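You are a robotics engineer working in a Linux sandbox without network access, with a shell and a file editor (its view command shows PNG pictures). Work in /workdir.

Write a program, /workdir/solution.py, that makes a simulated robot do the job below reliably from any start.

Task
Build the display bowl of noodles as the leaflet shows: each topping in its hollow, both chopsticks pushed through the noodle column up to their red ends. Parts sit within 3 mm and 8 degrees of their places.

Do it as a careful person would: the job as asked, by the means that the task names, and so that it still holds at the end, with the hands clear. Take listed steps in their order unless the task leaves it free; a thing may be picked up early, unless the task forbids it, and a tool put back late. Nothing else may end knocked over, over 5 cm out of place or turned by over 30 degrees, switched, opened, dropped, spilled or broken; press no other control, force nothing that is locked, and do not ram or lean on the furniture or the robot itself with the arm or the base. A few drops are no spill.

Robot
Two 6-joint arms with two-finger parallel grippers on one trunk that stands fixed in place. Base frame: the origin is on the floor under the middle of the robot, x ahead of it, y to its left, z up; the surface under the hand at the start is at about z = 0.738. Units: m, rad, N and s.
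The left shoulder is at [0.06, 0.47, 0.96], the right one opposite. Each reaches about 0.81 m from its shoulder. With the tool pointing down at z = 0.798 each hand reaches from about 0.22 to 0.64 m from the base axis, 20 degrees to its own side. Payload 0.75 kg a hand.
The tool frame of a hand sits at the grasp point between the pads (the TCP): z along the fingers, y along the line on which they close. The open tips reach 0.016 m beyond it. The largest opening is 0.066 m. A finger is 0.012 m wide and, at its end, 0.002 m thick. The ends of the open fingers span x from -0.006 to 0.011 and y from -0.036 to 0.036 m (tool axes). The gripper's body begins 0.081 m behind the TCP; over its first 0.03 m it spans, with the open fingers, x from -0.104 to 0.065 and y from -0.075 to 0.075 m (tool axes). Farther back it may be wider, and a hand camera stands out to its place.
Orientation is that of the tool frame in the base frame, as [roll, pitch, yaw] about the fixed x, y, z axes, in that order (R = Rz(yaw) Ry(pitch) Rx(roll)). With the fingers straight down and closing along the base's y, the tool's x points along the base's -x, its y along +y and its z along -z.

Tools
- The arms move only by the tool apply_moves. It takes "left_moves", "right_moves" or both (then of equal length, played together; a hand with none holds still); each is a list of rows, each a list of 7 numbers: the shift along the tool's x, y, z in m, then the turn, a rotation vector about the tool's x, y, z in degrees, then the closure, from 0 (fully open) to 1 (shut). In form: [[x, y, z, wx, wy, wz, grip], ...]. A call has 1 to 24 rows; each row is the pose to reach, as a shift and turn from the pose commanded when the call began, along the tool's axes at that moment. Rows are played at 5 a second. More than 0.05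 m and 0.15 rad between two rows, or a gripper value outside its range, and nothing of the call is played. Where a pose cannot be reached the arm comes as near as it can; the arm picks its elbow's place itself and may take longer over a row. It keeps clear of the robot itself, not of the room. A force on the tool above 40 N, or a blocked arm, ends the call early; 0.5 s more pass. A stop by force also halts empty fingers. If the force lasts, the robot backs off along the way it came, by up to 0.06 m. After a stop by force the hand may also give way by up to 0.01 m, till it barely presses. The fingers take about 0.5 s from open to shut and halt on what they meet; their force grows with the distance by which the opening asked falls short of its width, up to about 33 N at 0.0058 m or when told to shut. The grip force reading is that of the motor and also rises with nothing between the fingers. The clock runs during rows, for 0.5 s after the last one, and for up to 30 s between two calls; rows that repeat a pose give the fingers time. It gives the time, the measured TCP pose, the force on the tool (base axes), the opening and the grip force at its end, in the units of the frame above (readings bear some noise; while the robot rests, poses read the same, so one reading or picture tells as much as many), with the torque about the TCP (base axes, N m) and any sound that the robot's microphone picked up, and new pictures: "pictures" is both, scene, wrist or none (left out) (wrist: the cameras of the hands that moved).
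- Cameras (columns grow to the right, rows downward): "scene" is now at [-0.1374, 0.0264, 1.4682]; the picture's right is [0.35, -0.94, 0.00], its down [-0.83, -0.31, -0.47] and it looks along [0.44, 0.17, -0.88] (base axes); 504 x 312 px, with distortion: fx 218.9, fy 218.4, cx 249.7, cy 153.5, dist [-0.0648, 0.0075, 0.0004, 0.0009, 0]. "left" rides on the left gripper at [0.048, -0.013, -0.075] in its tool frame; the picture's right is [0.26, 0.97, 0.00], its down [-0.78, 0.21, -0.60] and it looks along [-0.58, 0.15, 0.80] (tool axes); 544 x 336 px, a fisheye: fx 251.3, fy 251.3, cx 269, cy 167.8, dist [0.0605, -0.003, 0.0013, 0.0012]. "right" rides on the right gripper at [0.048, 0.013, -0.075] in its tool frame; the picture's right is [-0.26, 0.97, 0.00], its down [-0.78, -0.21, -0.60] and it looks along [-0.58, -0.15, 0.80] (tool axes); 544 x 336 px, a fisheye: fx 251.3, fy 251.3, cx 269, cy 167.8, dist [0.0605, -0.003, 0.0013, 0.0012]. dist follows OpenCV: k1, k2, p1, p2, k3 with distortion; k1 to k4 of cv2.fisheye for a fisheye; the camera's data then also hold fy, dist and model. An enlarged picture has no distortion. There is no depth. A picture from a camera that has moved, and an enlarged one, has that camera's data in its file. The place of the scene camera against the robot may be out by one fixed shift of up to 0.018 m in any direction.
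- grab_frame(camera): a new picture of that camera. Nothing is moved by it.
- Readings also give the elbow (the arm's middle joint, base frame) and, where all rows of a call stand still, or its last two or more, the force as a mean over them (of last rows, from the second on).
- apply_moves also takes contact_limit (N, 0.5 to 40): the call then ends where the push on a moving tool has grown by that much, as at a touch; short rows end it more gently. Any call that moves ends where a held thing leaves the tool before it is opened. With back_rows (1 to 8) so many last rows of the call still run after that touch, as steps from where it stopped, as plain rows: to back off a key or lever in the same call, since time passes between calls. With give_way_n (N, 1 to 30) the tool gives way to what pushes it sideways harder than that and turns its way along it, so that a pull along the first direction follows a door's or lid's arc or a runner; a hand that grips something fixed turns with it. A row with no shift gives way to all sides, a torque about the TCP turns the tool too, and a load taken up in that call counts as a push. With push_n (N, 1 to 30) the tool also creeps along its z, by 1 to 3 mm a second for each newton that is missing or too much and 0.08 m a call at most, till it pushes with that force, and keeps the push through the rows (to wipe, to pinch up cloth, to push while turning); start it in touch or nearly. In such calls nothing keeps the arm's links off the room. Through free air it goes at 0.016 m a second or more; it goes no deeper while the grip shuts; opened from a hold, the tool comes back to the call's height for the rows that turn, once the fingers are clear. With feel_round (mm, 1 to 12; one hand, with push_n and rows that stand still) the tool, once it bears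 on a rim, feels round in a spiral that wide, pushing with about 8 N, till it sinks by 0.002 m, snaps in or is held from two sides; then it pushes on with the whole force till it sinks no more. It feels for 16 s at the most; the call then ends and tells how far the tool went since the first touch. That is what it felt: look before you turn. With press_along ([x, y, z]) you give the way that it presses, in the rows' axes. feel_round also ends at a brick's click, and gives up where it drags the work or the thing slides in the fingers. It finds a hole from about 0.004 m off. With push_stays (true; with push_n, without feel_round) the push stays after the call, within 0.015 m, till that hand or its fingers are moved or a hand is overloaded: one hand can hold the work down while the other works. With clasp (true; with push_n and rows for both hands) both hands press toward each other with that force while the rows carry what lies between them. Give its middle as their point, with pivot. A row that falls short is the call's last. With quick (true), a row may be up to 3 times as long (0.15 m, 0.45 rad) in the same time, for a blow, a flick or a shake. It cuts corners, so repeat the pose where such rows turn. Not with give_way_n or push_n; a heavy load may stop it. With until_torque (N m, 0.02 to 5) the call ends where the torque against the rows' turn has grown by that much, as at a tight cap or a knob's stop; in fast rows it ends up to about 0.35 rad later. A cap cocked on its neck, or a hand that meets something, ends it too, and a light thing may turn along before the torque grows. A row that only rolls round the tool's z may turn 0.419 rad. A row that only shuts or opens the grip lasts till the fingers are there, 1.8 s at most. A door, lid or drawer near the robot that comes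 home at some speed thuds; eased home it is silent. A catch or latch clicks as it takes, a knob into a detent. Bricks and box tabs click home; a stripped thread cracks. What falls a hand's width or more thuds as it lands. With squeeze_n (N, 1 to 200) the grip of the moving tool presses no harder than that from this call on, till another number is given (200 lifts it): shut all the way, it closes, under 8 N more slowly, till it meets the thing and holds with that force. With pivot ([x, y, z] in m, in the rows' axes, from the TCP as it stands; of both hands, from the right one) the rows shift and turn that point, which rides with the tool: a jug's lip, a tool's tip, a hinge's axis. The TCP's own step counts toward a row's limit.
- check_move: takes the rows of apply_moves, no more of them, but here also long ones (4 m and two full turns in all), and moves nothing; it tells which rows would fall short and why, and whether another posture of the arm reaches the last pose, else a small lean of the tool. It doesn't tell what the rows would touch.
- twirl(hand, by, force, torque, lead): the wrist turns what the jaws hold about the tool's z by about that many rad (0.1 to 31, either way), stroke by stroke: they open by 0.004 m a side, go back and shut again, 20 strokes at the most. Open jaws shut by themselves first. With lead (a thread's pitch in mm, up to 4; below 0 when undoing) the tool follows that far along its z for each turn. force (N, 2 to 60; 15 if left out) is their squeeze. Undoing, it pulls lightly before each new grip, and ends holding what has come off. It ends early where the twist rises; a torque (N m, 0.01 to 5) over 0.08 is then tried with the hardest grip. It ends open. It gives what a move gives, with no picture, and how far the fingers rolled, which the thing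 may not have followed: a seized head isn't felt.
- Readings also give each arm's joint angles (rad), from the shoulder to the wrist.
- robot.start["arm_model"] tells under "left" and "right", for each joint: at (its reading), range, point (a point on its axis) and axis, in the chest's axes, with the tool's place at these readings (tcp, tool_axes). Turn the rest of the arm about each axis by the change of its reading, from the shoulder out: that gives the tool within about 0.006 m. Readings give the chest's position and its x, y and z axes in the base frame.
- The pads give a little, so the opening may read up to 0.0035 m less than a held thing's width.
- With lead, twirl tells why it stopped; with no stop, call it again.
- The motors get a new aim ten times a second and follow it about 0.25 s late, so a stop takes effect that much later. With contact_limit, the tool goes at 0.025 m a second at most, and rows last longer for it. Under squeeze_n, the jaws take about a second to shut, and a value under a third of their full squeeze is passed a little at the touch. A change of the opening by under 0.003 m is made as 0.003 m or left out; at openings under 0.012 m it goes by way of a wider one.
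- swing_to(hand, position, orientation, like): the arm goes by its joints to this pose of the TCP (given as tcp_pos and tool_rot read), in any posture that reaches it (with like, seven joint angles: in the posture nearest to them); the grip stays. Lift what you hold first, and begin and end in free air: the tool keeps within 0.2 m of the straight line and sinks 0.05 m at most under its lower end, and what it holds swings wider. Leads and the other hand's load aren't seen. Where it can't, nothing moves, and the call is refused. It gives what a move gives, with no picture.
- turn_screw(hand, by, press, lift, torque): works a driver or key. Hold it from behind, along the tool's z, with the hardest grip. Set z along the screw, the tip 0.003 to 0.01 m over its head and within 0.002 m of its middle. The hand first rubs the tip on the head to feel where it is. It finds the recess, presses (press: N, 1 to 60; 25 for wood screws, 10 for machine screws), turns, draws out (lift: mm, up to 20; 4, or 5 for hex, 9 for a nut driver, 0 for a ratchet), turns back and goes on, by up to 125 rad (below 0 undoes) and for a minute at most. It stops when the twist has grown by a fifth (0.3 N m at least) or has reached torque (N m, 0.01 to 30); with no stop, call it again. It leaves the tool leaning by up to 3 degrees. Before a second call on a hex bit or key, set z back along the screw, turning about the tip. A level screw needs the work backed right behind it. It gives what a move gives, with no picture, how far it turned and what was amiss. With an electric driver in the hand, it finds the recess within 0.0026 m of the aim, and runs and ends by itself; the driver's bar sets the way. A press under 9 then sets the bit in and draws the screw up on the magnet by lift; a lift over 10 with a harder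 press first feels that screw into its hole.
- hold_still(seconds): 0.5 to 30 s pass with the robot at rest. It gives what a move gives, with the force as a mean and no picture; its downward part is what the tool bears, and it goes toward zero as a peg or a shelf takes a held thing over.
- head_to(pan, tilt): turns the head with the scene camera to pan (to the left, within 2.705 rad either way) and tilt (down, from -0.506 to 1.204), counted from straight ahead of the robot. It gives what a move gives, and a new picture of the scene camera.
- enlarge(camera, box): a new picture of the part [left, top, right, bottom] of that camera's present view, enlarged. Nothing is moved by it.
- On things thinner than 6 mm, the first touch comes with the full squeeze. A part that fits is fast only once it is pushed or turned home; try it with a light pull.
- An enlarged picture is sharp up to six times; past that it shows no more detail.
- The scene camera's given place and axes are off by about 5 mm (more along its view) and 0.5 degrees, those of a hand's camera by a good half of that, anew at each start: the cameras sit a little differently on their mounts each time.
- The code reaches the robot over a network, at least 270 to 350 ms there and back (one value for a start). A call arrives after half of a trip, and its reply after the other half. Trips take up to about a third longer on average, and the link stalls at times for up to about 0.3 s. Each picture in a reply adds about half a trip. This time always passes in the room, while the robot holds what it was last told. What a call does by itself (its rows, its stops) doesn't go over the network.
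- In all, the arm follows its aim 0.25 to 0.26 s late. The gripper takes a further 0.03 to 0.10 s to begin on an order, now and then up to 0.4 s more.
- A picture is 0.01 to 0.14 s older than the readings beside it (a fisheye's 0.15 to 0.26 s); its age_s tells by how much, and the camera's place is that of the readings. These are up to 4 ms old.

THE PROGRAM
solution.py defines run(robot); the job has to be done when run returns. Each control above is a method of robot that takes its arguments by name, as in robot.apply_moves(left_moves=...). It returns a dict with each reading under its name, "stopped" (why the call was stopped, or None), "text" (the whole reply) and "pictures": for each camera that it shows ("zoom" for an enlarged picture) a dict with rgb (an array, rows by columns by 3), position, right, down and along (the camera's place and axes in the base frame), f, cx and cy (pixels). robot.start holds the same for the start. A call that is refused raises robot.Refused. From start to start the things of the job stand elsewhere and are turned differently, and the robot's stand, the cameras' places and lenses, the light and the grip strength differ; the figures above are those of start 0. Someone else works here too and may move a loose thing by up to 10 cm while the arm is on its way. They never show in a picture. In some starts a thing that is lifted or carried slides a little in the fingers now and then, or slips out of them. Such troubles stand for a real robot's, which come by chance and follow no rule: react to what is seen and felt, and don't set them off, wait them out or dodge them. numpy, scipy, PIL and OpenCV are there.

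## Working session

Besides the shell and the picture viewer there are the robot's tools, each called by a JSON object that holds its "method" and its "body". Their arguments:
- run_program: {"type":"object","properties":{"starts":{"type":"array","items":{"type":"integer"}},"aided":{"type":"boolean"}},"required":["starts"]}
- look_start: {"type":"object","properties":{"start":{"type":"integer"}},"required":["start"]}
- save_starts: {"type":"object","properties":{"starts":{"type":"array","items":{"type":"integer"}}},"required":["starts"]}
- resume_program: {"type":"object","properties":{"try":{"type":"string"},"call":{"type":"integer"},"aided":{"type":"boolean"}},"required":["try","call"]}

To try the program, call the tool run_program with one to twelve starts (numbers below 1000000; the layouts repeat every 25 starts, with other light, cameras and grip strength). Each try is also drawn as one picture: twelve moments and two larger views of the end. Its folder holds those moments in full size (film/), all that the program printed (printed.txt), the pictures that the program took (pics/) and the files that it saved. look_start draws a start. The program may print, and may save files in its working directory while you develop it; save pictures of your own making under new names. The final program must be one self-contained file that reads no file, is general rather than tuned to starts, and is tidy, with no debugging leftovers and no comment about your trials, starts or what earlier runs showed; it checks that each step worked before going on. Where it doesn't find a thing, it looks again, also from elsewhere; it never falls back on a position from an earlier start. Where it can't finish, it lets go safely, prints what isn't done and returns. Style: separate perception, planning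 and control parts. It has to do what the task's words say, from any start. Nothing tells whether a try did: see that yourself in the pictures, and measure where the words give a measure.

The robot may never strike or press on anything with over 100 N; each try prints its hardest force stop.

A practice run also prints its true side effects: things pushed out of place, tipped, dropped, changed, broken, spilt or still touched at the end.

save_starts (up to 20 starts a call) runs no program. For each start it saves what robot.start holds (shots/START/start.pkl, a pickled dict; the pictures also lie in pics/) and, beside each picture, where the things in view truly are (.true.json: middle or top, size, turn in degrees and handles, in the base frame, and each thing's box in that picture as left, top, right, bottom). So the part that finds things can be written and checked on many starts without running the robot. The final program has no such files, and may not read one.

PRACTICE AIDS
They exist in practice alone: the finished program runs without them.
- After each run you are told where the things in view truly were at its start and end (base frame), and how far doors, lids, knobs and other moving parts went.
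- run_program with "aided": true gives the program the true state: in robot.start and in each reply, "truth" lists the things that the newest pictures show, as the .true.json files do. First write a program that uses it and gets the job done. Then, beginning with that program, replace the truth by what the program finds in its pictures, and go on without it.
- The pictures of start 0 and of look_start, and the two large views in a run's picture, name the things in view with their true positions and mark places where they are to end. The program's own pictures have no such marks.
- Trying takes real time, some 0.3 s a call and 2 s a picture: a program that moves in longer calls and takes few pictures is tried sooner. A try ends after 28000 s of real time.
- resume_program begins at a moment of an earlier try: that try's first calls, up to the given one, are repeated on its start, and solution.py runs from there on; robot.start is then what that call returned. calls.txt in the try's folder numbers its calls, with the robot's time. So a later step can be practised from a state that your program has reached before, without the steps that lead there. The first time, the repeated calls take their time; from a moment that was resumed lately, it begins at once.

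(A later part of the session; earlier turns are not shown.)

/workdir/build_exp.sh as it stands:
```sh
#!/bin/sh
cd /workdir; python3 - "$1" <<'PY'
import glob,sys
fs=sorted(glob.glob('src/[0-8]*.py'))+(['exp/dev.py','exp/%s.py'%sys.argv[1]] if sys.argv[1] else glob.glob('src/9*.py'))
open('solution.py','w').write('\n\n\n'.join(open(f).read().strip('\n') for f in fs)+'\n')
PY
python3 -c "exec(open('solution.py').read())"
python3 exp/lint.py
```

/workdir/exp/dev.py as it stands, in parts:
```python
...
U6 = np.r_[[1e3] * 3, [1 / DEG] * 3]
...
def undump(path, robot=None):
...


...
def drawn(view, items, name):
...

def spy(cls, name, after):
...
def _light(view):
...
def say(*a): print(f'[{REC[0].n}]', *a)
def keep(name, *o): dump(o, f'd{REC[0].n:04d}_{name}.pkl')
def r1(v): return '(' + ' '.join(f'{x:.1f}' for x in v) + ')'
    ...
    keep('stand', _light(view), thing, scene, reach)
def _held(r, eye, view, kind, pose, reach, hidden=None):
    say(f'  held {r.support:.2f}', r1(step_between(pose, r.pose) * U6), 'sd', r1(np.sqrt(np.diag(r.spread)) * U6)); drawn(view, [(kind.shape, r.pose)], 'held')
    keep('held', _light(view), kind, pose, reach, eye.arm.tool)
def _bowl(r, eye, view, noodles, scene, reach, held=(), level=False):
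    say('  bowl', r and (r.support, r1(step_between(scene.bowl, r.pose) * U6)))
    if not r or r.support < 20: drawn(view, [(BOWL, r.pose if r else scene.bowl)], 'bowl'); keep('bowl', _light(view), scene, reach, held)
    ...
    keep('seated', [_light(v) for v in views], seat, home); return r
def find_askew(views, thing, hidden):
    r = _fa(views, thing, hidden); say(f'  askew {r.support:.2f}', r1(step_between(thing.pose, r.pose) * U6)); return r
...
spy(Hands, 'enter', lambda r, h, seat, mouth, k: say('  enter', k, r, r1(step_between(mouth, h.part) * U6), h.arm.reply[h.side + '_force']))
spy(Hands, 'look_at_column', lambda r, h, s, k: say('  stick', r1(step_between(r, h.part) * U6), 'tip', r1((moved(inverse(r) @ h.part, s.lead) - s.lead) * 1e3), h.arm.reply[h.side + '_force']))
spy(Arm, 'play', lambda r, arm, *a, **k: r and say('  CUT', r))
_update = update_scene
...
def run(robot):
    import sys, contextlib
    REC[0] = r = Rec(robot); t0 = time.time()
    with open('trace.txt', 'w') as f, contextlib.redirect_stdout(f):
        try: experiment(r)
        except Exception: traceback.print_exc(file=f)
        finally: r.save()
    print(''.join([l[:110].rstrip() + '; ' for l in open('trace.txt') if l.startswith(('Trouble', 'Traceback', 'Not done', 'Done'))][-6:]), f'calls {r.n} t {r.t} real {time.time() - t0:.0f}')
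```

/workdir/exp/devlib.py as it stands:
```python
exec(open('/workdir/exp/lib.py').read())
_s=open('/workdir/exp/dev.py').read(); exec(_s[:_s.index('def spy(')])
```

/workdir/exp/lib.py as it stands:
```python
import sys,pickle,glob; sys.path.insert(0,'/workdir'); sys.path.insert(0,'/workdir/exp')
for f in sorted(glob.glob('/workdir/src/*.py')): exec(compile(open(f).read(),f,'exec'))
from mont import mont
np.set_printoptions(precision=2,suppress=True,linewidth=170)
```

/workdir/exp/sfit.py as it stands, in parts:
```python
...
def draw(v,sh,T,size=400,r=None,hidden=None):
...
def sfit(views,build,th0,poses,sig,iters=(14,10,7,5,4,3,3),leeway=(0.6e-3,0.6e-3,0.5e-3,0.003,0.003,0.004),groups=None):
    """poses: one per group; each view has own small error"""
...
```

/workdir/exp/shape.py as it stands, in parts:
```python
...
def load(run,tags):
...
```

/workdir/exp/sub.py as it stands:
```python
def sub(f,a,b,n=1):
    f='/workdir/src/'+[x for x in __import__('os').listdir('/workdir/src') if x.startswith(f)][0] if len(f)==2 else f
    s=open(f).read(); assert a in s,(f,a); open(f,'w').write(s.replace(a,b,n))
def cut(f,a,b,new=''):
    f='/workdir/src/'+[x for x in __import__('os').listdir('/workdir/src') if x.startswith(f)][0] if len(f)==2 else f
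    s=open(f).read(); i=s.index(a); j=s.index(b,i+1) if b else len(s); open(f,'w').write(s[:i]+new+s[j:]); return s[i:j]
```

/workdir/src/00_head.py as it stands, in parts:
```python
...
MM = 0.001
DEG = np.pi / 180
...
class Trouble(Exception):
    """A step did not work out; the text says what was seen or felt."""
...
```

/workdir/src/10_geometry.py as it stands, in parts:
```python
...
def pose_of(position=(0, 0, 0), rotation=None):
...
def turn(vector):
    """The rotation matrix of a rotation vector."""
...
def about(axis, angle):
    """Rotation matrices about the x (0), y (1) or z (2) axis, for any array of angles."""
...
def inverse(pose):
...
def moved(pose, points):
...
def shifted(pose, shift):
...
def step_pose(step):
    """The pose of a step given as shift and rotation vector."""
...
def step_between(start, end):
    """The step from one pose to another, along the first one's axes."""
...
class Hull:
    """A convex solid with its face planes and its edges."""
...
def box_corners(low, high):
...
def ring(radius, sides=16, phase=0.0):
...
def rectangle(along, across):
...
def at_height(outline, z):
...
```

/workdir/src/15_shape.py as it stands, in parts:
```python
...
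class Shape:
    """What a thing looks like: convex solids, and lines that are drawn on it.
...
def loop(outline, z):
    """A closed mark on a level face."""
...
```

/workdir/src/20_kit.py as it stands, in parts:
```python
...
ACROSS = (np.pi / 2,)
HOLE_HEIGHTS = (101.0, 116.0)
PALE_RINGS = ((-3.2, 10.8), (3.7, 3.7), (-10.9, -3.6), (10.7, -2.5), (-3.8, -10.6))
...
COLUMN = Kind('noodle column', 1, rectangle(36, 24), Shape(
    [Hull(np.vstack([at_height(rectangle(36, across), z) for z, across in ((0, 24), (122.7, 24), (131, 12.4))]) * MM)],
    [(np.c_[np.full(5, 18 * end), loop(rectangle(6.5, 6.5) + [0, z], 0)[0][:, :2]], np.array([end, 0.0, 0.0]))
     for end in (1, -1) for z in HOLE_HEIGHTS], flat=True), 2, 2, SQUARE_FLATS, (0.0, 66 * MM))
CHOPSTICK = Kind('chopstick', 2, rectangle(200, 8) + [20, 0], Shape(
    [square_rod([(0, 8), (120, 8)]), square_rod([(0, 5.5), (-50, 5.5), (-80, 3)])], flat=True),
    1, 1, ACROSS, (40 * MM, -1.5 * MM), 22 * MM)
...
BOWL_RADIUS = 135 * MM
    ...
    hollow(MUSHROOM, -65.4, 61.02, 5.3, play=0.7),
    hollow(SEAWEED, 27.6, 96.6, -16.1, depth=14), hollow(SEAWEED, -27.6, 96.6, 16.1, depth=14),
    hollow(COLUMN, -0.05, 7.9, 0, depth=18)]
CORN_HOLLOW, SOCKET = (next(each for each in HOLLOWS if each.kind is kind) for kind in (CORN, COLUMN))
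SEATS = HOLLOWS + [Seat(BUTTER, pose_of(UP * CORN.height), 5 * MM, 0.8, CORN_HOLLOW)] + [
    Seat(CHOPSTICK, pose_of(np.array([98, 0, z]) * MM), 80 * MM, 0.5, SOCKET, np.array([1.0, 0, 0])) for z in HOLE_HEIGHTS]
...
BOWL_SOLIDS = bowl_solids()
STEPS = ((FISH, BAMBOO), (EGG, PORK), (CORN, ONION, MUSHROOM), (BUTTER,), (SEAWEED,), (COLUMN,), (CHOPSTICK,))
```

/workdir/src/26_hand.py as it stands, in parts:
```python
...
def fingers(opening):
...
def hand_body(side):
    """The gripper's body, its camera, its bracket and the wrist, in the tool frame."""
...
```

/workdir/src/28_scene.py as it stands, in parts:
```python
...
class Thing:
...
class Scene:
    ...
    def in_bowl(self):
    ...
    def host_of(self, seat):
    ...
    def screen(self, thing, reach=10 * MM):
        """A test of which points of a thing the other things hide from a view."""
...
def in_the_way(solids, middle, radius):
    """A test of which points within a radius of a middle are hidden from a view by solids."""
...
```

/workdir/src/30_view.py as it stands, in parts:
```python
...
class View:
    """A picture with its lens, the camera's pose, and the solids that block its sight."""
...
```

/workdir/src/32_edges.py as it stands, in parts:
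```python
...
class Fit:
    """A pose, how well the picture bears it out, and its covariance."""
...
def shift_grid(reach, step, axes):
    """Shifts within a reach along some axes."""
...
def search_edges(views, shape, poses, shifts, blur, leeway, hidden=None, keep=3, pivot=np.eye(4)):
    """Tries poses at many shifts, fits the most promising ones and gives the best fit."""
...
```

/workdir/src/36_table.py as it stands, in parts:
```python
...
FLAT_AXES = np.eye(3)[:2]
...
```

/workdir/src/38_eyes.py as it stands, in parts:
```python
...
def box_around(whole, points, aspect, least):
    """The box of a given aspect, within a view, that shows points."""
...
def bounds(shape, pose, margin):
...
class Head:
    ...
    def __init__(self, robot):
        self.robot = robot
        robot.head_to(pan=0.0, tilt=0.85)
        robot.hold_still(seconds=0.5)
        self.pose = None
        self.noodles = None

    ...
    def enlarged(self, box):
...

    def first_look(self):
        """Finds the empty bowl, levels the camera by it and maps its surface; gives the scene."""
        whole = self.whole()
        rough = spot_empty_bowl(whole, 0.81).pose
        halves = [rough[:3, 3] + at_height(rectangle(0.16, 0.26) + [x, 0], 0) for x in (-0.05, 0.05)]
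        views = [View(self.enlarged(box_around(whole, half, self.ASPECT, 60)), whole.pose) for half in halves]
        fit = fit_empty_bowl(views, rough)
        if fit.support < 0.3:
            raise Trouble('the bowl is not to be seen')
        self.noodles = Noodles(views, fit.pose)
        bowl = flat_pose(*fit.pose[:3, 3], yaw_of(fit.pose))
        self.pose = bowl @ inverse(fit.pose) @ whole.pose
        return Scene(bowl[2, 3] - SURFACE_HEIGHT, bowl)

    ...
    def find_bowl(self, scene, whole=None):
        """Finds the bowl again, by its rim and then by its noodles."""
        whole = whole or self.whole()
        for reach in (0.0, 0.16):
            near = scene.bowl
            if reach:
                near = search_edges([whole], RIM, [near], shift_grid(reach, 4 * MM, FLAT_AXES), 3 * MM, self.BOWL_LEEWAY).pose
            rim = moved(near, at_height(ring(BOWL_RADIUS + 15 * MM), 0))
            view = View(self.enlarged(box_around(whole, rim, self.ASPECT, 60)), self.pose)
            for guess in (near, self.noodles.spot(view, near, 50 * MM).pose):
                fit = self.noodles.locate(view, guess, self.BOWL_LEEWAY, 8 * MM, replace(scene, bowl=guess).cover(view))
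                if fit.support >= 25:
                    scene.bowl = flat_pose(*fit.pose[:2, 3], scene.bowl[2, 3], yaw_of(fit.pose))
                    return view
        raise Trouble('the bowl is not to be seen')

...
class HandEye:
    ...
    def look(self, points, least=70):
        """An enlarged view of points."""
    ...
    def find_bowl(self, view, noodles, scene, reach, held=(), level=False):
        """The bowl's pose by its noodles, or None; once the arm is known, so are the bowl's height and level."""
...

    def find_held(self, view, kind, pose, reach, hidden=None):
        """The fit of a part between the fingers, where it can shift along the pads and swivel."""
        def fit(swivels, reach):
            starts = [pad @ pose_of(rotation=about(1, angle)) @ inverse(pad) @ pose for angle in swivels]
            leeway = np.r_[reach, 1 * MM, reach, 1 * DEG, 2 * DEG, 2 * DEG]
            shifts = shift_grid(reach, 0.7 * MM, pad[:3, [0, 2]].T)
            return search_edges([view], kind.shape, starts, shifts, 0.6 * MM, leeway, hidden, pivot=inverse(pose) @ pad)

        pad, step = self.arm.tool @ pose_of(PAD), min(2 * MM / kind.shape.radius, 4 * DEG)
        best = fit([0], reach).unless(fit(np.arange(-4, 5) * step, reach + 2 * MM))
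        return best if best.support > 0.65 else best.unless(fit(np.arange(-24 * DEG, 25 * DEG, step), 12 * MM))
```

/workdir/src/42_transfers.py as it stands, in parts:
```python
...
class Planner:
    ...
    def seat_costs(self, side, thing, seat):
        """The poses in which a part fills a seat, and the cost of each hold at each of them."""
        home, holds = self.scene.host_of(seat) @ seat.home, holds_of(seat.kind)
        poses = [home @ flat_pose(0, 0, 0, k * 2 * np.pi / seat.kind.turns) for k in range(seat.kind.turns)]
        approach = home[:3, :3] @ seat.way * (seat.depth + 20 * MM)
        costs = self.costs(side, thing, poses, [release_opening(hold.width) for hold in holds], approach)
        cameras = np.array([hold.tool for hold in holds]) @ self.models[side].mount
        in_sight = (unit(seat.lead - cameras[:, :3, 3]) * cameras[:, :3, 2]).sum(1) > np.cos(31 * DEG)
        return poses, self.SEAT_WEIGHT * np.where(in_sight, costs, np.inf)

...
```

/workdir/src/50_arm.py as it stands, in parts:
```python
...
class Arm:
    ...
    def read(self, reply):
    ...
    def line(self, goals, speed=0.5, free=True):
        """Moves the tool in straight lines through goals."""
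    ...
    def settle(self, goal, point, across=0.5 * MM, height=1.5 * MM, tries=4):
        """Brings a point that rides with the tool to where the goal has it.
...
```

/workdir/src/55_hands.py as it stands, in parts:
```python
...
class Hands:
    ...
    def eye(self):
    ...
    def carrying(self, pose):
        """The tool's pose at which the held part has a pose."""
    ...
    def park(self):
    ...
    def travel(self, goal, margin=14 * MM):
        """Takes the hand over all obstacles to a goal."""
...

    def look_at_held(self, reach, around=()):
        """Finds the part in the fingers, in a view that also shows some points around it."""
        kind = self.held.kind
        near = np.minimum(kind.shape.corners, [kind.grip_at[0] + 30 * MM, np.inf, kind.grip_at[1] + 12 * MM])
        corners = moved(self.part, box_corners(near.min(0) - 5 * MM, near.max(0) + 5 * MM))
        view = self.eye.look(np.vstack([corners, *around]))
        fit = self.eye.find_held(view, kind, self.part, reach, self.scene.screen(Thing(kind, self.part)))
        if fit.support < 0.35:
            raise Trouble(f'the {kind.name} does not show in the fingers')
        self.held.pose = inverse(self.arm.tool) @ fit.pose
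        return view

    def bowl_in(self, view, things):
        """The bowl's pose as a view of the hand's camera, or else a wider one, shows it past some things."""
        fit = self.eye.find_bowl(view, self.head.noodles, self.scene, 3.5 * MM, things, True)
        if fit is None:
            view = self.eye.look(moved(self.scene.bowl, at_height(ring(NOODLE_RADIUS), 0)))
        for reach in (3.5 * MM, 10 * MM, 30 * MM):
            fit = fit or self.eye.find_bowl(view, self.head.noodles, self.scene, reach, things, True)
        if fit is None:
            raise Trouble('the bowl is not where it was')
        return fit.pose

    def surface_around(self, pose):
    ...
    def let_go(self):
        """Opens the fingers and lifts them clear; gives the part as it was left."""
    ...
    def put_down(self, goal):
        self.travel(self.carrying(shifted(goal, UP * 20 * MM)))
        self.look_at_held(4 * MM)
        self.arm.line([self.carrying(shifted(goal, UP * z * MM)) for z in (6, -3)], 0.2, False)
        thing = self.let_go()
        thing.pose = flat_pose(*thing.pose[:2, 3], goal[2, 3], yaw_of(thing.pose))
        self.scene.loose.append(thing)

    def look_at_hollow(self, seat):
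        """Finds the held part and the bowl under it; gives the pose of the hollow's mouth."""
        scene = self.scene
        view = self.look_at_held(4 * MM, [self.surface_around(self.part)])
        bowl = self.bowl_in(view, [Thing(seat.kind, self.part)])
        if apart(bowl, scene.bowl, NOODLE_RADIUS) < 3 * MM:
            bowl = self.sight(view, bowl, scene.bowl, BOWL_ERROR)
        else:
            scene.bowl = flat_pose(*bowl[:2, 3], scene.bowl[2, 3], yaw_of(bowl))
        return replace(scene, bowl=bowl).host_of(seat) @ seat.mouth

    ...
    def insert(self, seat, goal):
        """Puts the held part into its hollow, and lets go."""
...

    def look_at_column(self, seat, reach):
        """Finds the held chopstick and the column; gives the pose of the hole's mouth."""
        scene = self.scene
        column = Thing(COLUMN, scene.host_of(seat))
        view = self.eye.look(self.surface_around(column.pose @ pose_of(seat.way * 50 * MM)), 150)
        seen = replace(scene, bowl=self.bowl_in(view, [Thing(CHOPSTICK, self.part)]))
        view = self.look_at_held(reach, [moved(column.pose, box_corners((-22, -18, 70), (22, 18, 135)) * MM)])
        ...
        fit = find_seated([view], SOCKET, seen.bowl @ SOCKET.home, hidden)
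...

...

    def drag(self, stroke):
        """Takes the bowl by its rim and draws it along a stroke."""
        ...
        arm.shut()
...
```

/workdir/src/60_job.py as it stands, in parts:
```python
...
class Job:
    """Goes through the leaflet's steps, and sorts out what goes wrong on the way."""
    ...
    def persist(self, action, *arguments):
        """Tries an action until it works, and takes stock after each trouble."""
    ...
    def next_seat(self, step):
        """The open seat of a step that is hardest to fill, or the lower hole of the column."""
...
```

View /tmp/m.png

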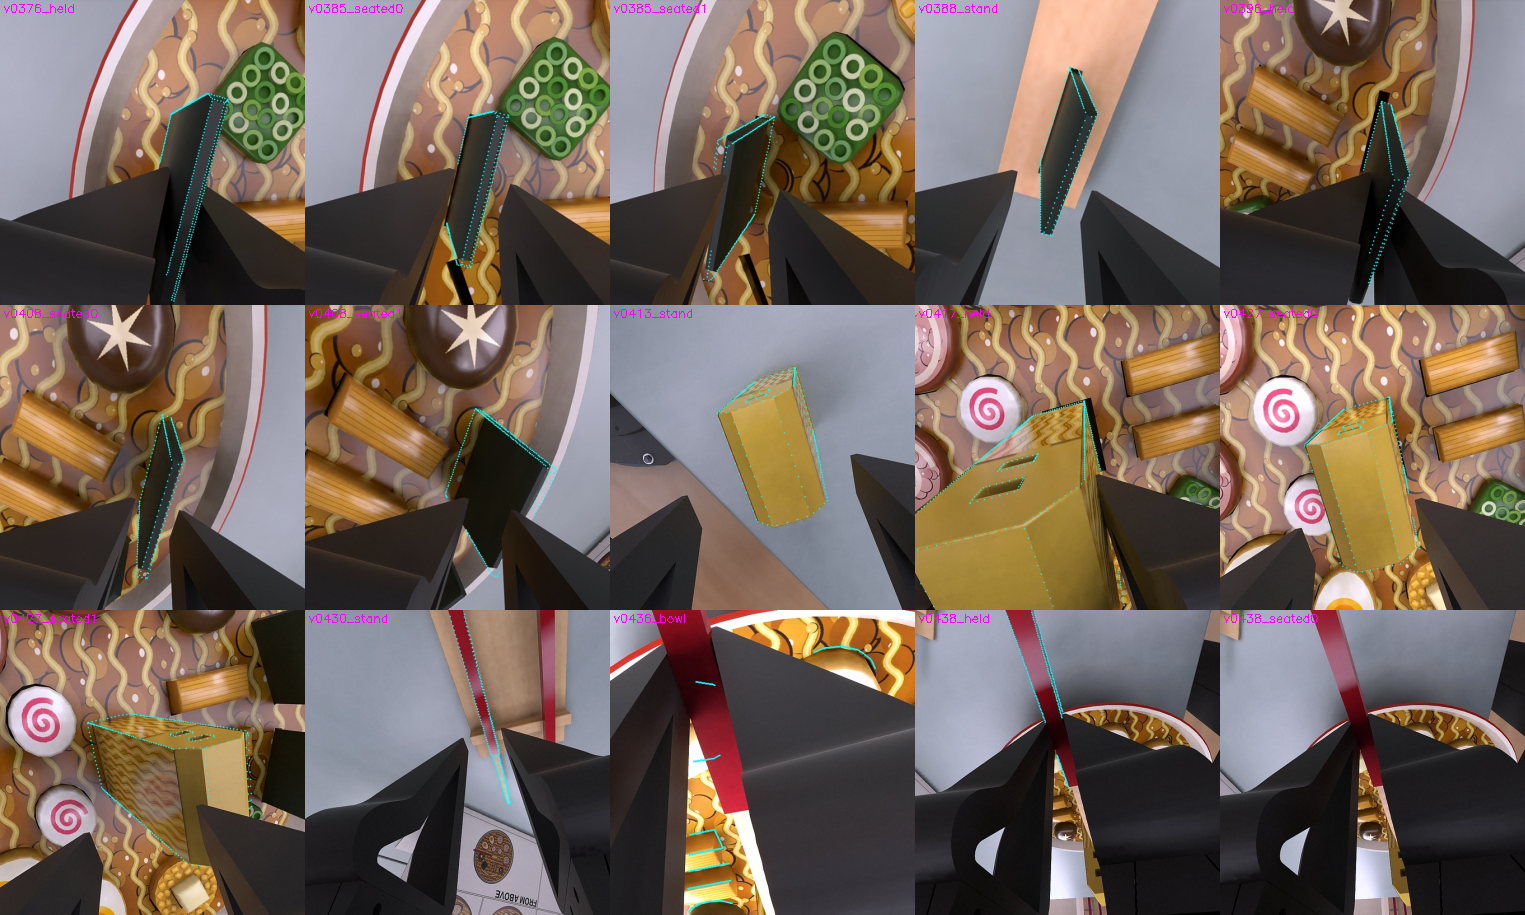

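```bash
cd /workdir
cat exp/sfit.py | head -40; grep -h -A12 column shots/17/pics/*scene*.true.json | tr -d ' \n' | cut -c1-400; echo; cat > /tmp/a.py <<'E'
exec(open('/workdir/exp/devlib.py').read())
views,seat,home=undump('runs/018_start17/d0427_seated.pkl'); v=undump('runs/018_start17/d0417_held.pkl')[0]
cv2.imwrite('/tmp/a.png',np.hstack([x.rgb[...,::-1] for x in views+[v]]))
L=pickle.load(open('runs/018_start17/log.pkl','rb'))
for n,name,k,r in L:
    for t in r.get('truth') or []:
        if 'column' in t['name'] or 'chop' in t['name']: print(n,{a:b for a,b in t.items() if a!='box'})
E
python3 /tmp/a.py | cut -c1-250 | tail -12
```

```text
"""dev: fit shape parameters over many views"""
exec(open('/workdir/exp/lib.py').read())
import shape as S
def reView(v,bl=()): return View(dict(rgb=v.rgb,f=v.focal[0],fy=v.focal[1],cx=v.centre[0],cy=v.centre[1],model=v.lens,dist=v.dist),v.pose,bl)
def draw(v,sh,T,size=400,r=None,hidden=None):
    pts,_=shown_points(v,sh,T,500,hidden); P=v.project(moved(T,pts)); lo,hi=P.min(0),P.max(0); c=(lo+hi)/2; R=(hi-lo).max()*0.56+2; k=R*2/size
    im=cv2.warpAffine(v.rgb[...,::-1],np.array([[k,0,c[0]-R],[0,k,c[1]-R]]),(size,size),flags=cv2.WARP_INVERSE_MAP|cv2.INTER_CUBIC)
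    for p in (P-c+R)/k: 
        if 0<=p.min() and p.max()<size-1: im[int(round(p[1])),int(round(p[0]))]=(255,255,0)
    return im
def sfit(views,build,th0,poses,sig,iters=(14,10,7,5,4,3,3),leeway=(0.6e-3,0.6e-3,0.5e-3,0.003,0.003,0.004),groups=None):
    """poses: one per group; each view has own small error"""
    names=list(th0); th=np.array([th0[k] for k in names],float); t0=th.copy(); n=len(th); groups=groups or [0]*len(views); G=max(groups)+1
    sig=np.array([sig.get(k,1.0) for k in names]); z=np.r_[th,np.zeros(4*G+6*len(views))]
    def T(z,j):
        g=z[n+4*groups[j]:][:4]; return poses[groups[j]]@flat_pose(*g[:3]*MM,g[3]*DEG)@step_pose(z[n+4*G+6*j:][:6]*leeway)
    for w in iters:
        sh=build(**dict(zip(names,z[:n]))); obs=[]
        for j,v in enumerate(views):
            p,a=shown_points(v,sh,T(z,j),300); px,ac=across_lines(v,T(z,j),p,a); o,s=edge_peaks(v,px,ac,w)
            l=s*np.exp(-0.5*(o/(0.6*w))**2); b=l.argmax(1); i=np.arange(len(b)); ok=l[i,b]>0.2
            obs.append(((px+ac*o[i,b][:,None])[ok],ac[ok],np.sqrt(s[i,b][ok])))
        def f(z):
            sh=build(**dict(zip(names,z[:n]))); out=[]
            for j,v in enumerate(views):
                Tj=T(z,j); L=v.project(moved(Tj,sh.lines(moved(inverse(Tj),v.eye)))); e,ac,s=obs[j]; d=L[:,1]-L[:,0]; u=unit(d); nn=np.c_[-u[:,1],u[:,0]]
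                r=e[:,None]-L[:,0]; t=np.clip((r*d).sum(-1)/np.maximum((d*d).sum(-1),1e-9),0,1); dist=length(r-t[...,None]*d)+8*(1-abs(ac@nn.T)); k=dist.argmin(1)
                out.append((r[np.arange(len(k)),k]*nn[k]).sum(1)*np.sign((nn[k]*ac).sum(1))*s)
            out=np.concatenate(out); c=max(0.6,w/4); out=np.sign(out)*c*np.sqrt(np.log1p((out/c)**2))
            return np.r_[out*0.5,(z[:n]-t0)/sig,z[n:n+4*G]*np.tile([0.2,0.2,0.5,0.2],G),z[n+4*G:]]
        def jac(z):
            f0=f(z); return np.array([(f(z+d)-f0)/0.01 for d in np.eye(len(z))*0.01]).T
        s=least_squares(f,z,jac,max_nfev=4); z=s.x
    sd=np.sqrt(np.diag(np.linalg.inv(s.jac.T@s.jac)))
    print('  '.join(f'{k}={z[i]:.2f}({sd[i]:.2f})' for i,k in enumerate(names)),'| pose',z[n:n+4*G],'med',np.median(abs(s.fun))*2)
    return build(**dict(zip(names,z[:n]))),[T(z,j) for j in range(len(views))]
def ortho(v,T,z,half,res=0.1):
    g=np.arange(-half,half,res); X,Y=np.meshgrid(g,-g); return v.colours(v.project(moved(T,np.stack([X,Y,0*X+z],-1)*MM))).clip(0,255).astype(np.uint8)[...,::-1]

433 {'name': 'plastic noodle column', 'centre': [0.36, 0.014, 0.857], 'size': [0.036, 0.024, 0.131], 'yaw': -79.0, 'tilt': 0, 'foot_top_z': [0.791, 0.922]}
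433 {'name': 'red chopstick', 'centre': [0.514, -0.222, 0.761], 'size': [0.2, 0.008, 0.008], 'yaw': -120.0, 'tilt': 0, 'foot_top_z': [0.757, 0.765]}
434 {'name': 'plastic noodle column', 'centre': [0.36, 0.014, 0.857], 'size': [0.036, 0.024, 0.131], 'yaw': -79.0, 'tilt': 0, 'foot_top_z': [0.791, 0.922]}
434 {'name': 'red chopstick', 'centre': [0.514, -0.222, 0.761], 'size': [0.2, 0.008, 0.008], 'yaw': -120.0, 'tilt': 0, 'foot_top_z': [0.757, 0.765]}
435 {'name': 'plastic noodle column', 'centre': [0.36, 0.014, 0.857], 'size': [0.036, 0.024, 0.131], 'yaw': -79.0, 'tilt': 0, 'foot_top_z': [0.791, 0.922]}
435 {'name': 'red chopstick', 'centre': [0.513, -0.222, 0.761], 'size': [0.2, 0.008, 0.008], 'yaw': -120.0, 'tilt': 0, 'foot_top_z': [0.757, 0.765]}
436 {'name': 'plastic noodle column', 'centre': [0.36, 0.014, 0.857], 'size': [0.036, 0.024, 0.131], 'yaw': -79.0, 'tilt': 0, 'foot_top_z': [0.791, 0.922]}
436 {'name': 'red chopstick', 'centre': [0.513, -0.222, 0.761], 'size': [0.2, 0.008, 0.008], 'yaw': -120.0, 'tilt': 0, 'foot_top_z': [0.757, 0.765]}
437 {'name': 'plastic noodle column', 'centre': [0.36, 0.014, 0.857], 'size': [0.036, 0.024, 0.131], 'yaw': -79.0, 'tilt': 0, 'foot_top_z': [0.791, 0.922]}
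437 {'name': 'red chopstick', 'centre': [0.513, -0.222, 0.761], 'size': [0.2, 0.008, 0.008], 'yaw': -120.0, 'tilt': 0, 'foot_top_z': [0.757, 0.765]}
438 {'name': 'plastic noodle column', 'centre': [0.36, 0.014, 0.857], 'size': [0.036, 0.024, 0.131], 'yaw': -79.0, 'tilt': 0, 'foot_top_z': [0.791, 0.922]}
438 {'name': 'red chopstick', 'centre': [0.513, -0.222, 0.761], 'size': [0.2, 0.008, 0.008], 'yaw': -120.0, 'tilt': 0, 'foot_top_z': [0.757, 0.765]}
```

View /tmp/a.png

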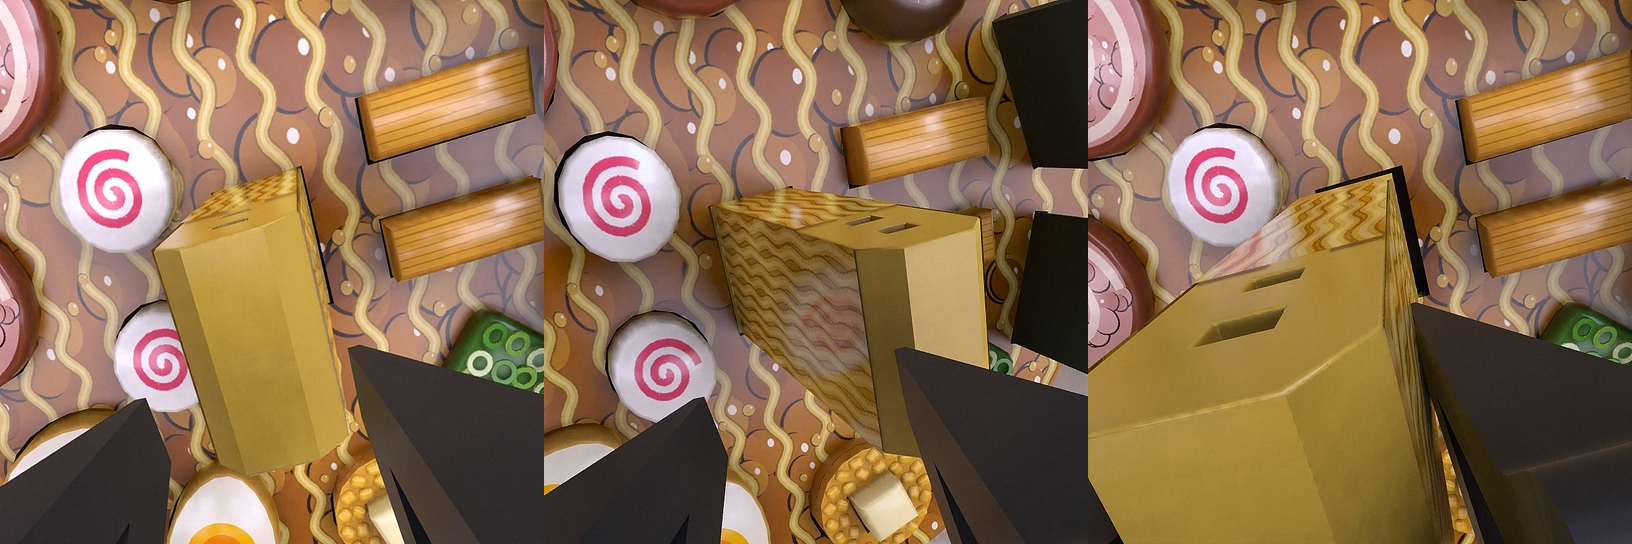

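```bash
cd /workdir && cat > /tmp/a.py <<'E'
import sys; sys.path.insert(0,'/workdir/exp')
exec(open('/workdir/exp/devlib.py').read()); _t=open('exp/sfit.py').read(); exec(_t[_t.index('def reView'):])
views,seat,home=undump('runs/018_start17/d0427_seated.pkl'); v,k,p,r,tool=undump('runs/018_start17/d0417_held.pkl')
def build(L,W,top,sh,tw,h1,h2,hs):
    return Shape([Hull(np.vstack([at_height(rectangle(L,a),z) for z,a in ((20,W),(sh,W),(top,tw))])*MM)],[(np.c_[np.full(5,L/2*e),loop(rectangle(hs,hs)+[0,z],0)[0][:,:2]],np.array([e,0.,0.])) for e in (1,-1) for z in (h1,h2)],flat=True)
T=home@step_pose(np.array([.7,-.2,-2,0,-.4,-2.3])/U6)
sh,Ts=sfit(views+[v],build,dict(L=36,W=24,top=131,sh=122.7,tw=12.4,h1=101,h2=116,hs=6.5),[T,p@step_pose(np.array([2.5,-.2,.1,-.2,-.5,.8])/U6)],dict(top=.05),groups=[0,0,1],iters=(7,5,4,3,3),leeway=(.3e-3,.3e-3,.3e-3,.002,.002,.002))
cv2.imwrite('/tmp/a.png',np.hstack([draw(x,sh,t,520) for x,t in zip(views+[v],Ts)]))
E
timeout 500 python3 /tmp/a.py
```

```text
L=35.80(0.23)  W=22.92(0.16)  top=131.00(0.05)  sh=123.37(0.26)  tw=12.11(0.13)  h1=101.58(0.38)  h2=116.18(0.28)  hs=5.77(0.21) | pose [ 0.41  0.34  0.68  0.85  1.28 -0.71  0.95  0.33] med 0.4531653175397743
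```

View /tmp/a.png

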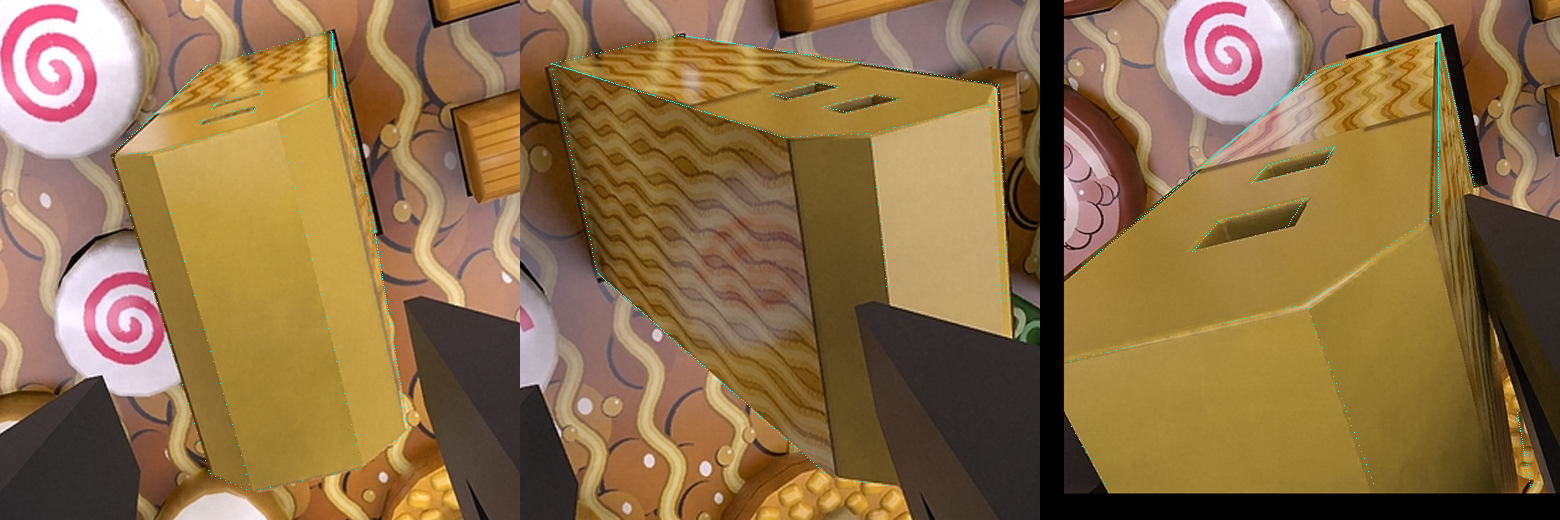

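```bash
cd /workdir && cat > /tmp/e.py <<'E'
exec(open('/workdir/exp/sub.py').read())
sub('20',"((0, 24), (122.7, 24), (131, 12.4))","((0, 23.2), (123.2, 23.2), (131, 12.1))")
sub('20',"rectangle(6.5, 6.5)","rectangle(6.3, 6.3)"); sub('20',"(101.0, 116.0)","(101.2, 116.1)")
sub('20',"depth=14","depth=19.3",2); sub('20',"depth=18","depth=19.3, play=0.65")
sub('38',"def find_held(self, view, kind","def find_held(self, views, kind")
sub('38',"search_edges([view], kind.shape, starts, shifts, 0.6","search_edges(views, kind.shape, starts, shifts, 0.6")
sub('38',"""    def first_look(self):""",'''    def look(self, points, solids=()):
        """An enlarged view of points, past the solids of a hand."""
        box = box_around(View(self.robot.start['pictures']['scene'], self.pose), points, self.ASPECT, 60)
        blockers = [Hull(moved(inverse(self.pose) @ pose, solid.corners)) for solid, pose in solids]
        return View(self.enlarged(box), self.pose, blockers)

    def first_look(self):''')
sub('38',"""            rim = moved(near, at_height(ring(BOWL_RADIUS + 15 * MM), 0))
            view = View(self.enlarged(box_around(whole, rim, self.ASPECT, 60)), self.pose)
""","""            view = self.look(moved(near, at_height(ring(BOWL_RADIUS + 15 * MM), 0)))
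""")
sub('38',"def find_askew",'''def find_column(view, scene, things=()):
    """The pose of the column, which leans in its socket or shifts with the bowl when it is pushed."""
    column = scene.bowl @ scene.seated[SOCKET]
    others = [thing for thing in scene.in_bowl() + list(things) if thing.kind is not COLUMN]
    solids = [(BOWL_SOLIDS[0], scene.bowl)] + [each for thing in others for each in thing.solids]
    starts = [column @ pose_of(rotation=about(1, lean * DEG)) for lean in range(-5, 6)]
    leeway = np.r_[2 * MM, 2 * MM, 0.5 * MM, 0.5 * DEG, 1 * DEG, 1 * DEG]
    fit = search_edges([view], COLUMN.shape, starts, shift_grid(8 * MM, 0.7 * MM, FLAT_AXES), 0.6 * MM, leeway,
                       in_the_way(solids, column[:3, 3], COLUMN.height))
    if fit.support < 0.35:
        raise Trouble('the noodle column does not stand in its socket')
    return fit.pose


def find_threaded(view, scene, home):
    """The fit of a chopstick that lies in the column, at its home or short of it."""
    starts = [home @ pose_of(rotation=turn(tilt)) for tilt in shift_grid(4 * DEG, 0.8 * DEG, np.eye(3)[1:])]
    leeway = np.r_[3 * MM, 0.5 * MM, 0.5 * MM, np.full(3, 1 * DEG)]
    hidden = scene.screen(Thing(CHOPSTICK, home), 60 * MM)
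    return search_edges([view], CHOPSTICK.shape, starts, np.outer(np.arange(-2, 60, 0.5) * MM, home[:3, 0]), 0.6 * MM, leeway, hidden)


def find_askew''')
sub('55',"find_held(view,","find_held([view],")
cut('55',"    def look_at_held","    def bowl_in",'''    def look_at_held(self, *around):
        """A view of the part in the fingers, and of some points around it."""
        kind = self.held.kind
        near = np.minimum(kind.shape.corners, [kind.grip_at[0] + 50 * MM, np.inf, kind.grip_at[1] + 12 * MM])
        return self.eye.look(np.vstack([moved(self.part, box_corners(near.min(0) - 5 * MM, near.max(0) + 5 * MM)), *around]))

    def find_held(self, views):
        """Notes how the part sits in the fingers."""
        part = Thing(self.held.kind, self.part)
        fit = self.eye.find_held(views, part.kind, part.pose, 4 * MM, self.scene.screen(part))
        if fit.support < 0.35:
            raise Trouble(f'the {part.kind.name} does not show in the fingers')
        self.held.pose = inverse(self.arm.tool) @ fit.pose

''')
sub('55',"        self.look_at_held(4 * MM)\n","        self.find_held([self.look_at_held()])\n")
sub('55',"""        view = self.look_at_held(4 * MM, [self.surface_around(self.part)])
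""","""        view = self.look_at_held(self.surface_around(self.part))
        self.find_held([view])
""")
cut('55',"    def look_at_column","    def drag",'''    def watch_column(self, seat):
        """The head's view of the column and a chopstick, and the column's pose in it."""
        arm, scene = self.arm, self.scene
        sticks = [Thing(CHOPSTICK, self.part)] if self.held else []
        points = [bounds(COLUMN.shape, scene.host_of(seat), 8 * MM), bounds(CHOPSTICK.shape, scene.host_of(seat) @ seat.home, 12 * MM)]
        view = self.head.look(np.vstack(points), [(solid, arm.tool) for solid in fingers(arm.opening) + hand_body(self.side)])
        return view, find_column(view, scene, sticks)

    def look_at_hole(self, seat):
        """Finds the held chopstick before its hole, which the fingers hide from the hand's camera but not from the head.

        Gives the pose of the mouth as the hand has it, and the column's pose as the head has it.
        """
        near = self.look_at_held()
        mouth = replace(self.scene, bowl=self.bowl_in(near, [Thing(CHOPSTICK, self.part)])).host_of(seat) @ seat.mouth
        far, column = self.watch_column(seat)
        far.pose = shifted(far.pose, moved(mouth, seat.lead) - moved(column @ seat.mouth, seat.lead))
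        self.find_held([near, far])
        return mouth, column

    def thread(self, seat):
        """Pushes the held chopstick through the column up to its red end, and lets go."""
        def at(depth):
            return self.carrying(mouth @ pose_of(-seat.way * depth))

        def reached():
            return -(inverse(mouth) @ self.part)[:3, 3] @ seat.way

        def push(depth):
            """Pushes to a depth; gives how deep the chopstick got, as the column may give way."""
            arm.line([at(depth)], 0.12, False)
            gave = moved(inverse(column @ seat.mouth) @ self.watch_column(seat)[1] @ seat.mouth, seat.lead) - seat.lead
            return reached() + gave @ seat.way

        arm, mouth = self.arm, self.scene.host_of(seat) @ seat.mouth
        self.travel(at(-20 * MM))
        for _ in range(8):
            arm.line([at(-7 * MM)], 0.3)
            mouth, column = self.look_at_hole(seat)
            arm.settle(at(-3 * MM), moved(self.held.pose, seat.lead), 0.9 * MM, 0.8 * MM, 6)
            if push(6 * MM) > 3 * MM:
                break
        else:
            raise Trouble('the chopstick does not go in')
        depth = seat.depth
        for _ in range(4):
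            gap = seat.depth - push(depth + 1 * MM)
            if gap < 0.7 * MM:
                break
            depth += min(gap, 5 * MM)
        self.let_go()
        self.confirm_threaded(seat)

    def confirm_threaded(self, seat):
        """Looks whether a chopstick is in up to its red end; notes how it sits or else where it lies."""
        scene = self.scene
        self.park()
        self.head.find_bowl(scene)
        view, column = self.watch_column(seat)
        scene.seated[SOCKET] = inverse(scene.bowl) @ column
        fit = find_threaded(view, scene, column @ seat.home)
        if fit.support < 0.45:
            raise Trouble('the chopstick is not in the column')
        if (inverse(column @ seat.home) @ fit.pose)[0, 3] > 1.5 * MM:
            scene.loose.append(Thing(CHOPSTICK, fit.pose))
            raise Trouble('the chopstick is not in up to its red end')
        scene.seated[seat] = inverse(scene.bowl) @ fit.pose

''')
sub('42',"""        return poses, self.SEAT""","""        if seat.kind is CHOPSTICK:
            in_sight &= cameras[:, :3, 2] @ -seat.way > 0.85
        return poses, self.SEAT""")
cut('exp/dev.py',"def _held","def _bowl",'''def _held(r, eye, views, kind, pose, reach, hidden=None):
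    say(f'  held {r.support:.2f}', r1(step_between(pose, r.pose) * U6), 'sd', r1(np.sqrt(np.diag(r.spread)) * U6))
    for k, view in enumerate(views): drawn(view, [(kind.shape, r.pose)], f'held{k}')
    keep('held', [_light(v) for v in views], kind, pose, reach, eye.arm.tool)
''')
cut('exp/dev.py',"spy(Hands, 'look_at_column'","spy(Arm, 'play'",'''def _watch(r, h, s):
    m = r[1] @ s.mouth; say('  column', r1(step_between(h.scene.host_of(s), r[1]) * U6), h.held and ('stick', r1(step_between(m, h.part) * U6), 'tip', r1((moved(inverse(m) @ h.part, s.lead) - s.lead) * 1e3)), h.arm.reply[h.side + '_force'])
    drawn(r[0], [(COLUMN.shape, r[1])] + ([(CHOPSTICK.shape, h.part)] if h.held else []), 'column'); keep('column', _light(r[0]), h.scene, h.held and h.part)
spy(Hands, 'watch_column', _watch)
_ft = find_threaded
def find_threaded(view, scene, home):
    r = _ft(view, scene, home); say(f'  threaded {r.support:.2f}', r1(step_between(home, r.pose) * U6)); drawn(view, [(CHOPSTICK.shape, r.pose)], 'threaded'); return r
''')
E
python3 /tmp/e.py; cat > exp/x5.py <<'E'
def experiment(robot):
    n, job, more = undump('/workdir/runs/018_start17/snap408.pkl', robot); robot.n = n
    job.hands.head.lens = undump('/workdir/shots/17/start.pkl')['pictures']['scene']
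    def stop(job): raise SystemError('stop at first trouble')
    Job.take_stock = stop
    for step in STEPS:
        while any(seat.kind in step and seat not in job.scene.seated for seat in SEATS):
            job.persist(job.fill, job.next_seat(step))
    job.hands.park()
E
python3 - <<'E'
exec(open('/workdir/exp/sub.py').read())
sub('38',"View(self.robot.start['pictures']['scene'], self.pose)","View(self.lens, self.pose)")
sub('38',"""        self.robot = robot
        robot.head_to""","""        self.robot, self.lens = robot, robot.start['pictures']['scene']
        robot.head_to""")
sub('exp/dev.py',"traceback.print_exc(file=f)","traceback.print_exc(-3, file=f, chain=False)")
E
./build_exp.sh x5
```

```text
(no output)
```

{"method": "resume_program", "body": {"try": "018_start17", "call": 408, "aided": true}}

```text
start 17: the program ran to its end; ended at 926 s after 49 calls; force stops 0; side effects: none; picture: runs/019_start17/film.png
truly, at the start (base frame, m): red display bowl middle [0.442, 0.088, 0.782], turned -90.0 degrees; plastic pork slice middle [0.325, 0.387, 0.747], turned 66.0 degrees; plastic pork slice middle [0.483, 0.469, 0.747], turned 115.0 degrees; plastic pork slice middle [0.263, 0.477, 0.747], turned -5.0 degrees; plastic egg half middle [0.411, 0.349, 0.748], turned -14.0 degrees; plastic egg half middle [0.667, 0.33, 0.748], turned 52.0 degrees; plastic fish cake middle [0.402, 0.412, 0.747], turned 129.0 degrees; plastic fish cake middle [0.33, 0.526, 0.747], turned 133.0 degrees; plastic mushroom middle [0.57, 0.512, 0.75], turned 150.0 degrees; plastic sweetcorn heap middle [0.369, -0.292, 0.747], turned -7.0 degrees; plastic butter cube middle [0.578, -0.081, 0.747], turned 113.0 degrees; plastic spring onion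 heap middle [0.356, -0.119, 0.747], turned 179.0 degrees; plastic bamboo shoot middle [0.449, -0.094, 0.748], turned 129.0 degrees; plastic bamboo shoot middle [0.252, 0.076, 0.748], turned -32.0 degrees; plastic seaweed sheet middle [0.529, 0.309, 0.777], turned -86.0 degrees; plastic seaweed sheet middle [0.523, 0.388, 0.777], turned -86.0 degrees
truly, at the end (base frame, m): red display bowl middle [0.353, 0.03, 0.782], turned -78.0 degrees; plastic pork slice middle [0.267, 0.02, 0.813], turned 46.0 degrees; plastic pork slice middle [0.341, 0.115, 0.813], turned 4.0 degrees; plastic pork slice middle [0.285, 0.083, 0.813], turned -64.0 degrees; plastic egg half middle [0.341, -0.055, 0.814], turned 82.0 degrees; plastic egg half middle [0.295, -0.034, 0.814], turned 47.0 degrees; plastic fish cake middle [0.329, 0.003, 0.813], turned 86.0 degrees; plastic fish cake middle [0.321, 0.049, 0.813], turned 131.0 degrees; plastic mushroom middle [0.399, 0.106, 0.816], turned 85.0 degrees; plastic sweetcorn heap middle [0.397, -0.047, 0.813], turned 120.0 degrees; plastic butter cube middle [0.397, -0.046, 0.824], turned 120.0 degrees; plastic spring onion heap middle [0.425, -0.008, 0.813], turned -28.0 degrees; plastic bamboo shoot middle [0.406, 0.064, 0.814], turned 12.0 degrees; plastic bamboo shoot middle [0.412, 0.034, 0.814], turned 13.0 degrees; plastic seaweed sheet middle [0.454, 0.023, 0.825], turned 86.0 degrees; plastic seaweed sheet middle [0.441, 0.077, 0.825], turned 118.0 degrees
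Trouble: the chopstick is not in up to its red end; Traceback (most recent call last):;  calls 457 t 922.7 real 185
```

```bash
cd /workdir; cut -c1-170 runs/019_start17/trace.txt | head -120; python3 mont.py /tmp/m.png 4 0.7 $(ls runs/019_start17/v*.jpg | tail -12)
```

```text
[408] MOVE noodle column right (294.5 -221.6) [14] t=0
[413]   standing noodle column 0.71 (0.3 0.5 -1.3 0.1 0.3 3.8)
[415]   picked noodle column w 21.4 cost 0.2 pitch 10 14
[417]   held 0.69 (2.7 0.0 -0.6 -0.0 -0.9 0.4) sd (0.1 0.1 0.2 0.1 0.1 0.2)
[417]   bowl (140, '(-0.9 1.3 0.4 0.3 0.2 0.3)')
[422]   enter 0 True (1.6 0.1 -9.2 -0.1 -0.1 0.4) [15.3, 21.1, -2.8]
[423]   let go (-3.2 9.3 -20.6) [6.7, 9.3, 11.1]
[427]   bowl (185, '(-0.4 0.9 -0.7 0.1 -0.1 0.7)')
[429]   bowl (194, '(0.2 1.0 -0.3 -0.1 0.0 0.6)')
[429]   seated noodle column 0.76 (0.4 -0.4 -0.5 -0.0 -0.2 -1.2)
[429]   askew 0.77 (0.5 -0.4 -0.7 -0.0 -0.3 -1.3)
[429] MOVE chopstick right (563.4 -213.0) [16] t=872.3
[432]   standing chopstick 0.85 (-4.6 -0.3 -4.0 0.4 -0.2 -0.1)
[435]   picked chopstick w 6.8 cost 4.1 pitch -30 16
[438]   bowl (129, '(-1.7 -0.0 0.3 0.2 0.1 0.7)')
[439]   column (-0.3 0.1 0.1 -0.1 -0.3 1.3) ('stick', '(7.5 -3.2 -1.7 0.3 0.1 -1.2)', 'tip', '(7.5 -1.5 -1.5)') [-7.2, -7.0, 1.2]
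[439]   held 0.73 (3.2 0.0 1.8 -0.2 -0.2 -0.3) sd (0.3 0.1 0.2 0.5 0.3 0.3)
[442]   column (-0.0 3.0 0.1 -0.1 -0.4 1.4) ('stick', '(-7.8 -3.0 -1.2 0.4 0.5 -0.9)', 'tip', '(-7.7 -1.7 -0.5)') [-2.2, -1.6, 1.7]
[445]   column (-4.2 -1.6 0.0 -0.0 5.0 0.1) ('stick', '(-75.7 9.9 5.8 0.4 -5.1 -0.3)', 'tip', '(-75.4 10.4 -1.3)') [-7.9, -14.5, 5.4]
[447]   column (-6.0 2.2 -0.0 0.0 -2.3 0.0) ('stick', '(-62.3 9.4 2.8 0.8 2.3 -0.3)', 'tip', '(-62.2 9.7 6.0)') [-9.7, -17.7, 6.5]
[449]   column (3.6 -8.3 -0.0 0.2 1.9 -0.1) ('stick', '(-83.6 21.8 5.4 0.9 -2.0 -0.1)', 'tip', '(-83.5 21.9 2.5)') [-8.3, -18.8, 6.4]
[449]   let go (22.0 20.9 86.2) [-8.3, -18.8, 6.4]
[456]   head bowl [348.43  43.25] -77.7
[457]   column (0.6 -0.4 0.1 -0.2 -0.2 1.6) None [9.0, -3.1, 2.4]
[457]   threaded 0.72 (28.0 0.7 0.6 -0.1 0.6 2.5)
Trouble: the chopstick is not in up to its red end
Traceback (most recent call last):
  File "solution.py", line 2669, in experiment
    job.persist(job.fill, job.next_seat(step))
    ~~~~~~~~~~~^^^^^^^^^^^^^^^^^^^^^^^^^^^^^^^
  File "solution.py", line 2458, in persist
    self.take_stock()
    ~~~~~~~~~~~~~~~^^
  File "solution.py", line 2665, in stop
    def stop(job): raise SystemError('stop at first trouble')
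                   ^^^^^^^^^^^^^^^^^^^^^^^^^^^^^^^^^^^^^^^^^^
SystemError: stop at first trouble
```

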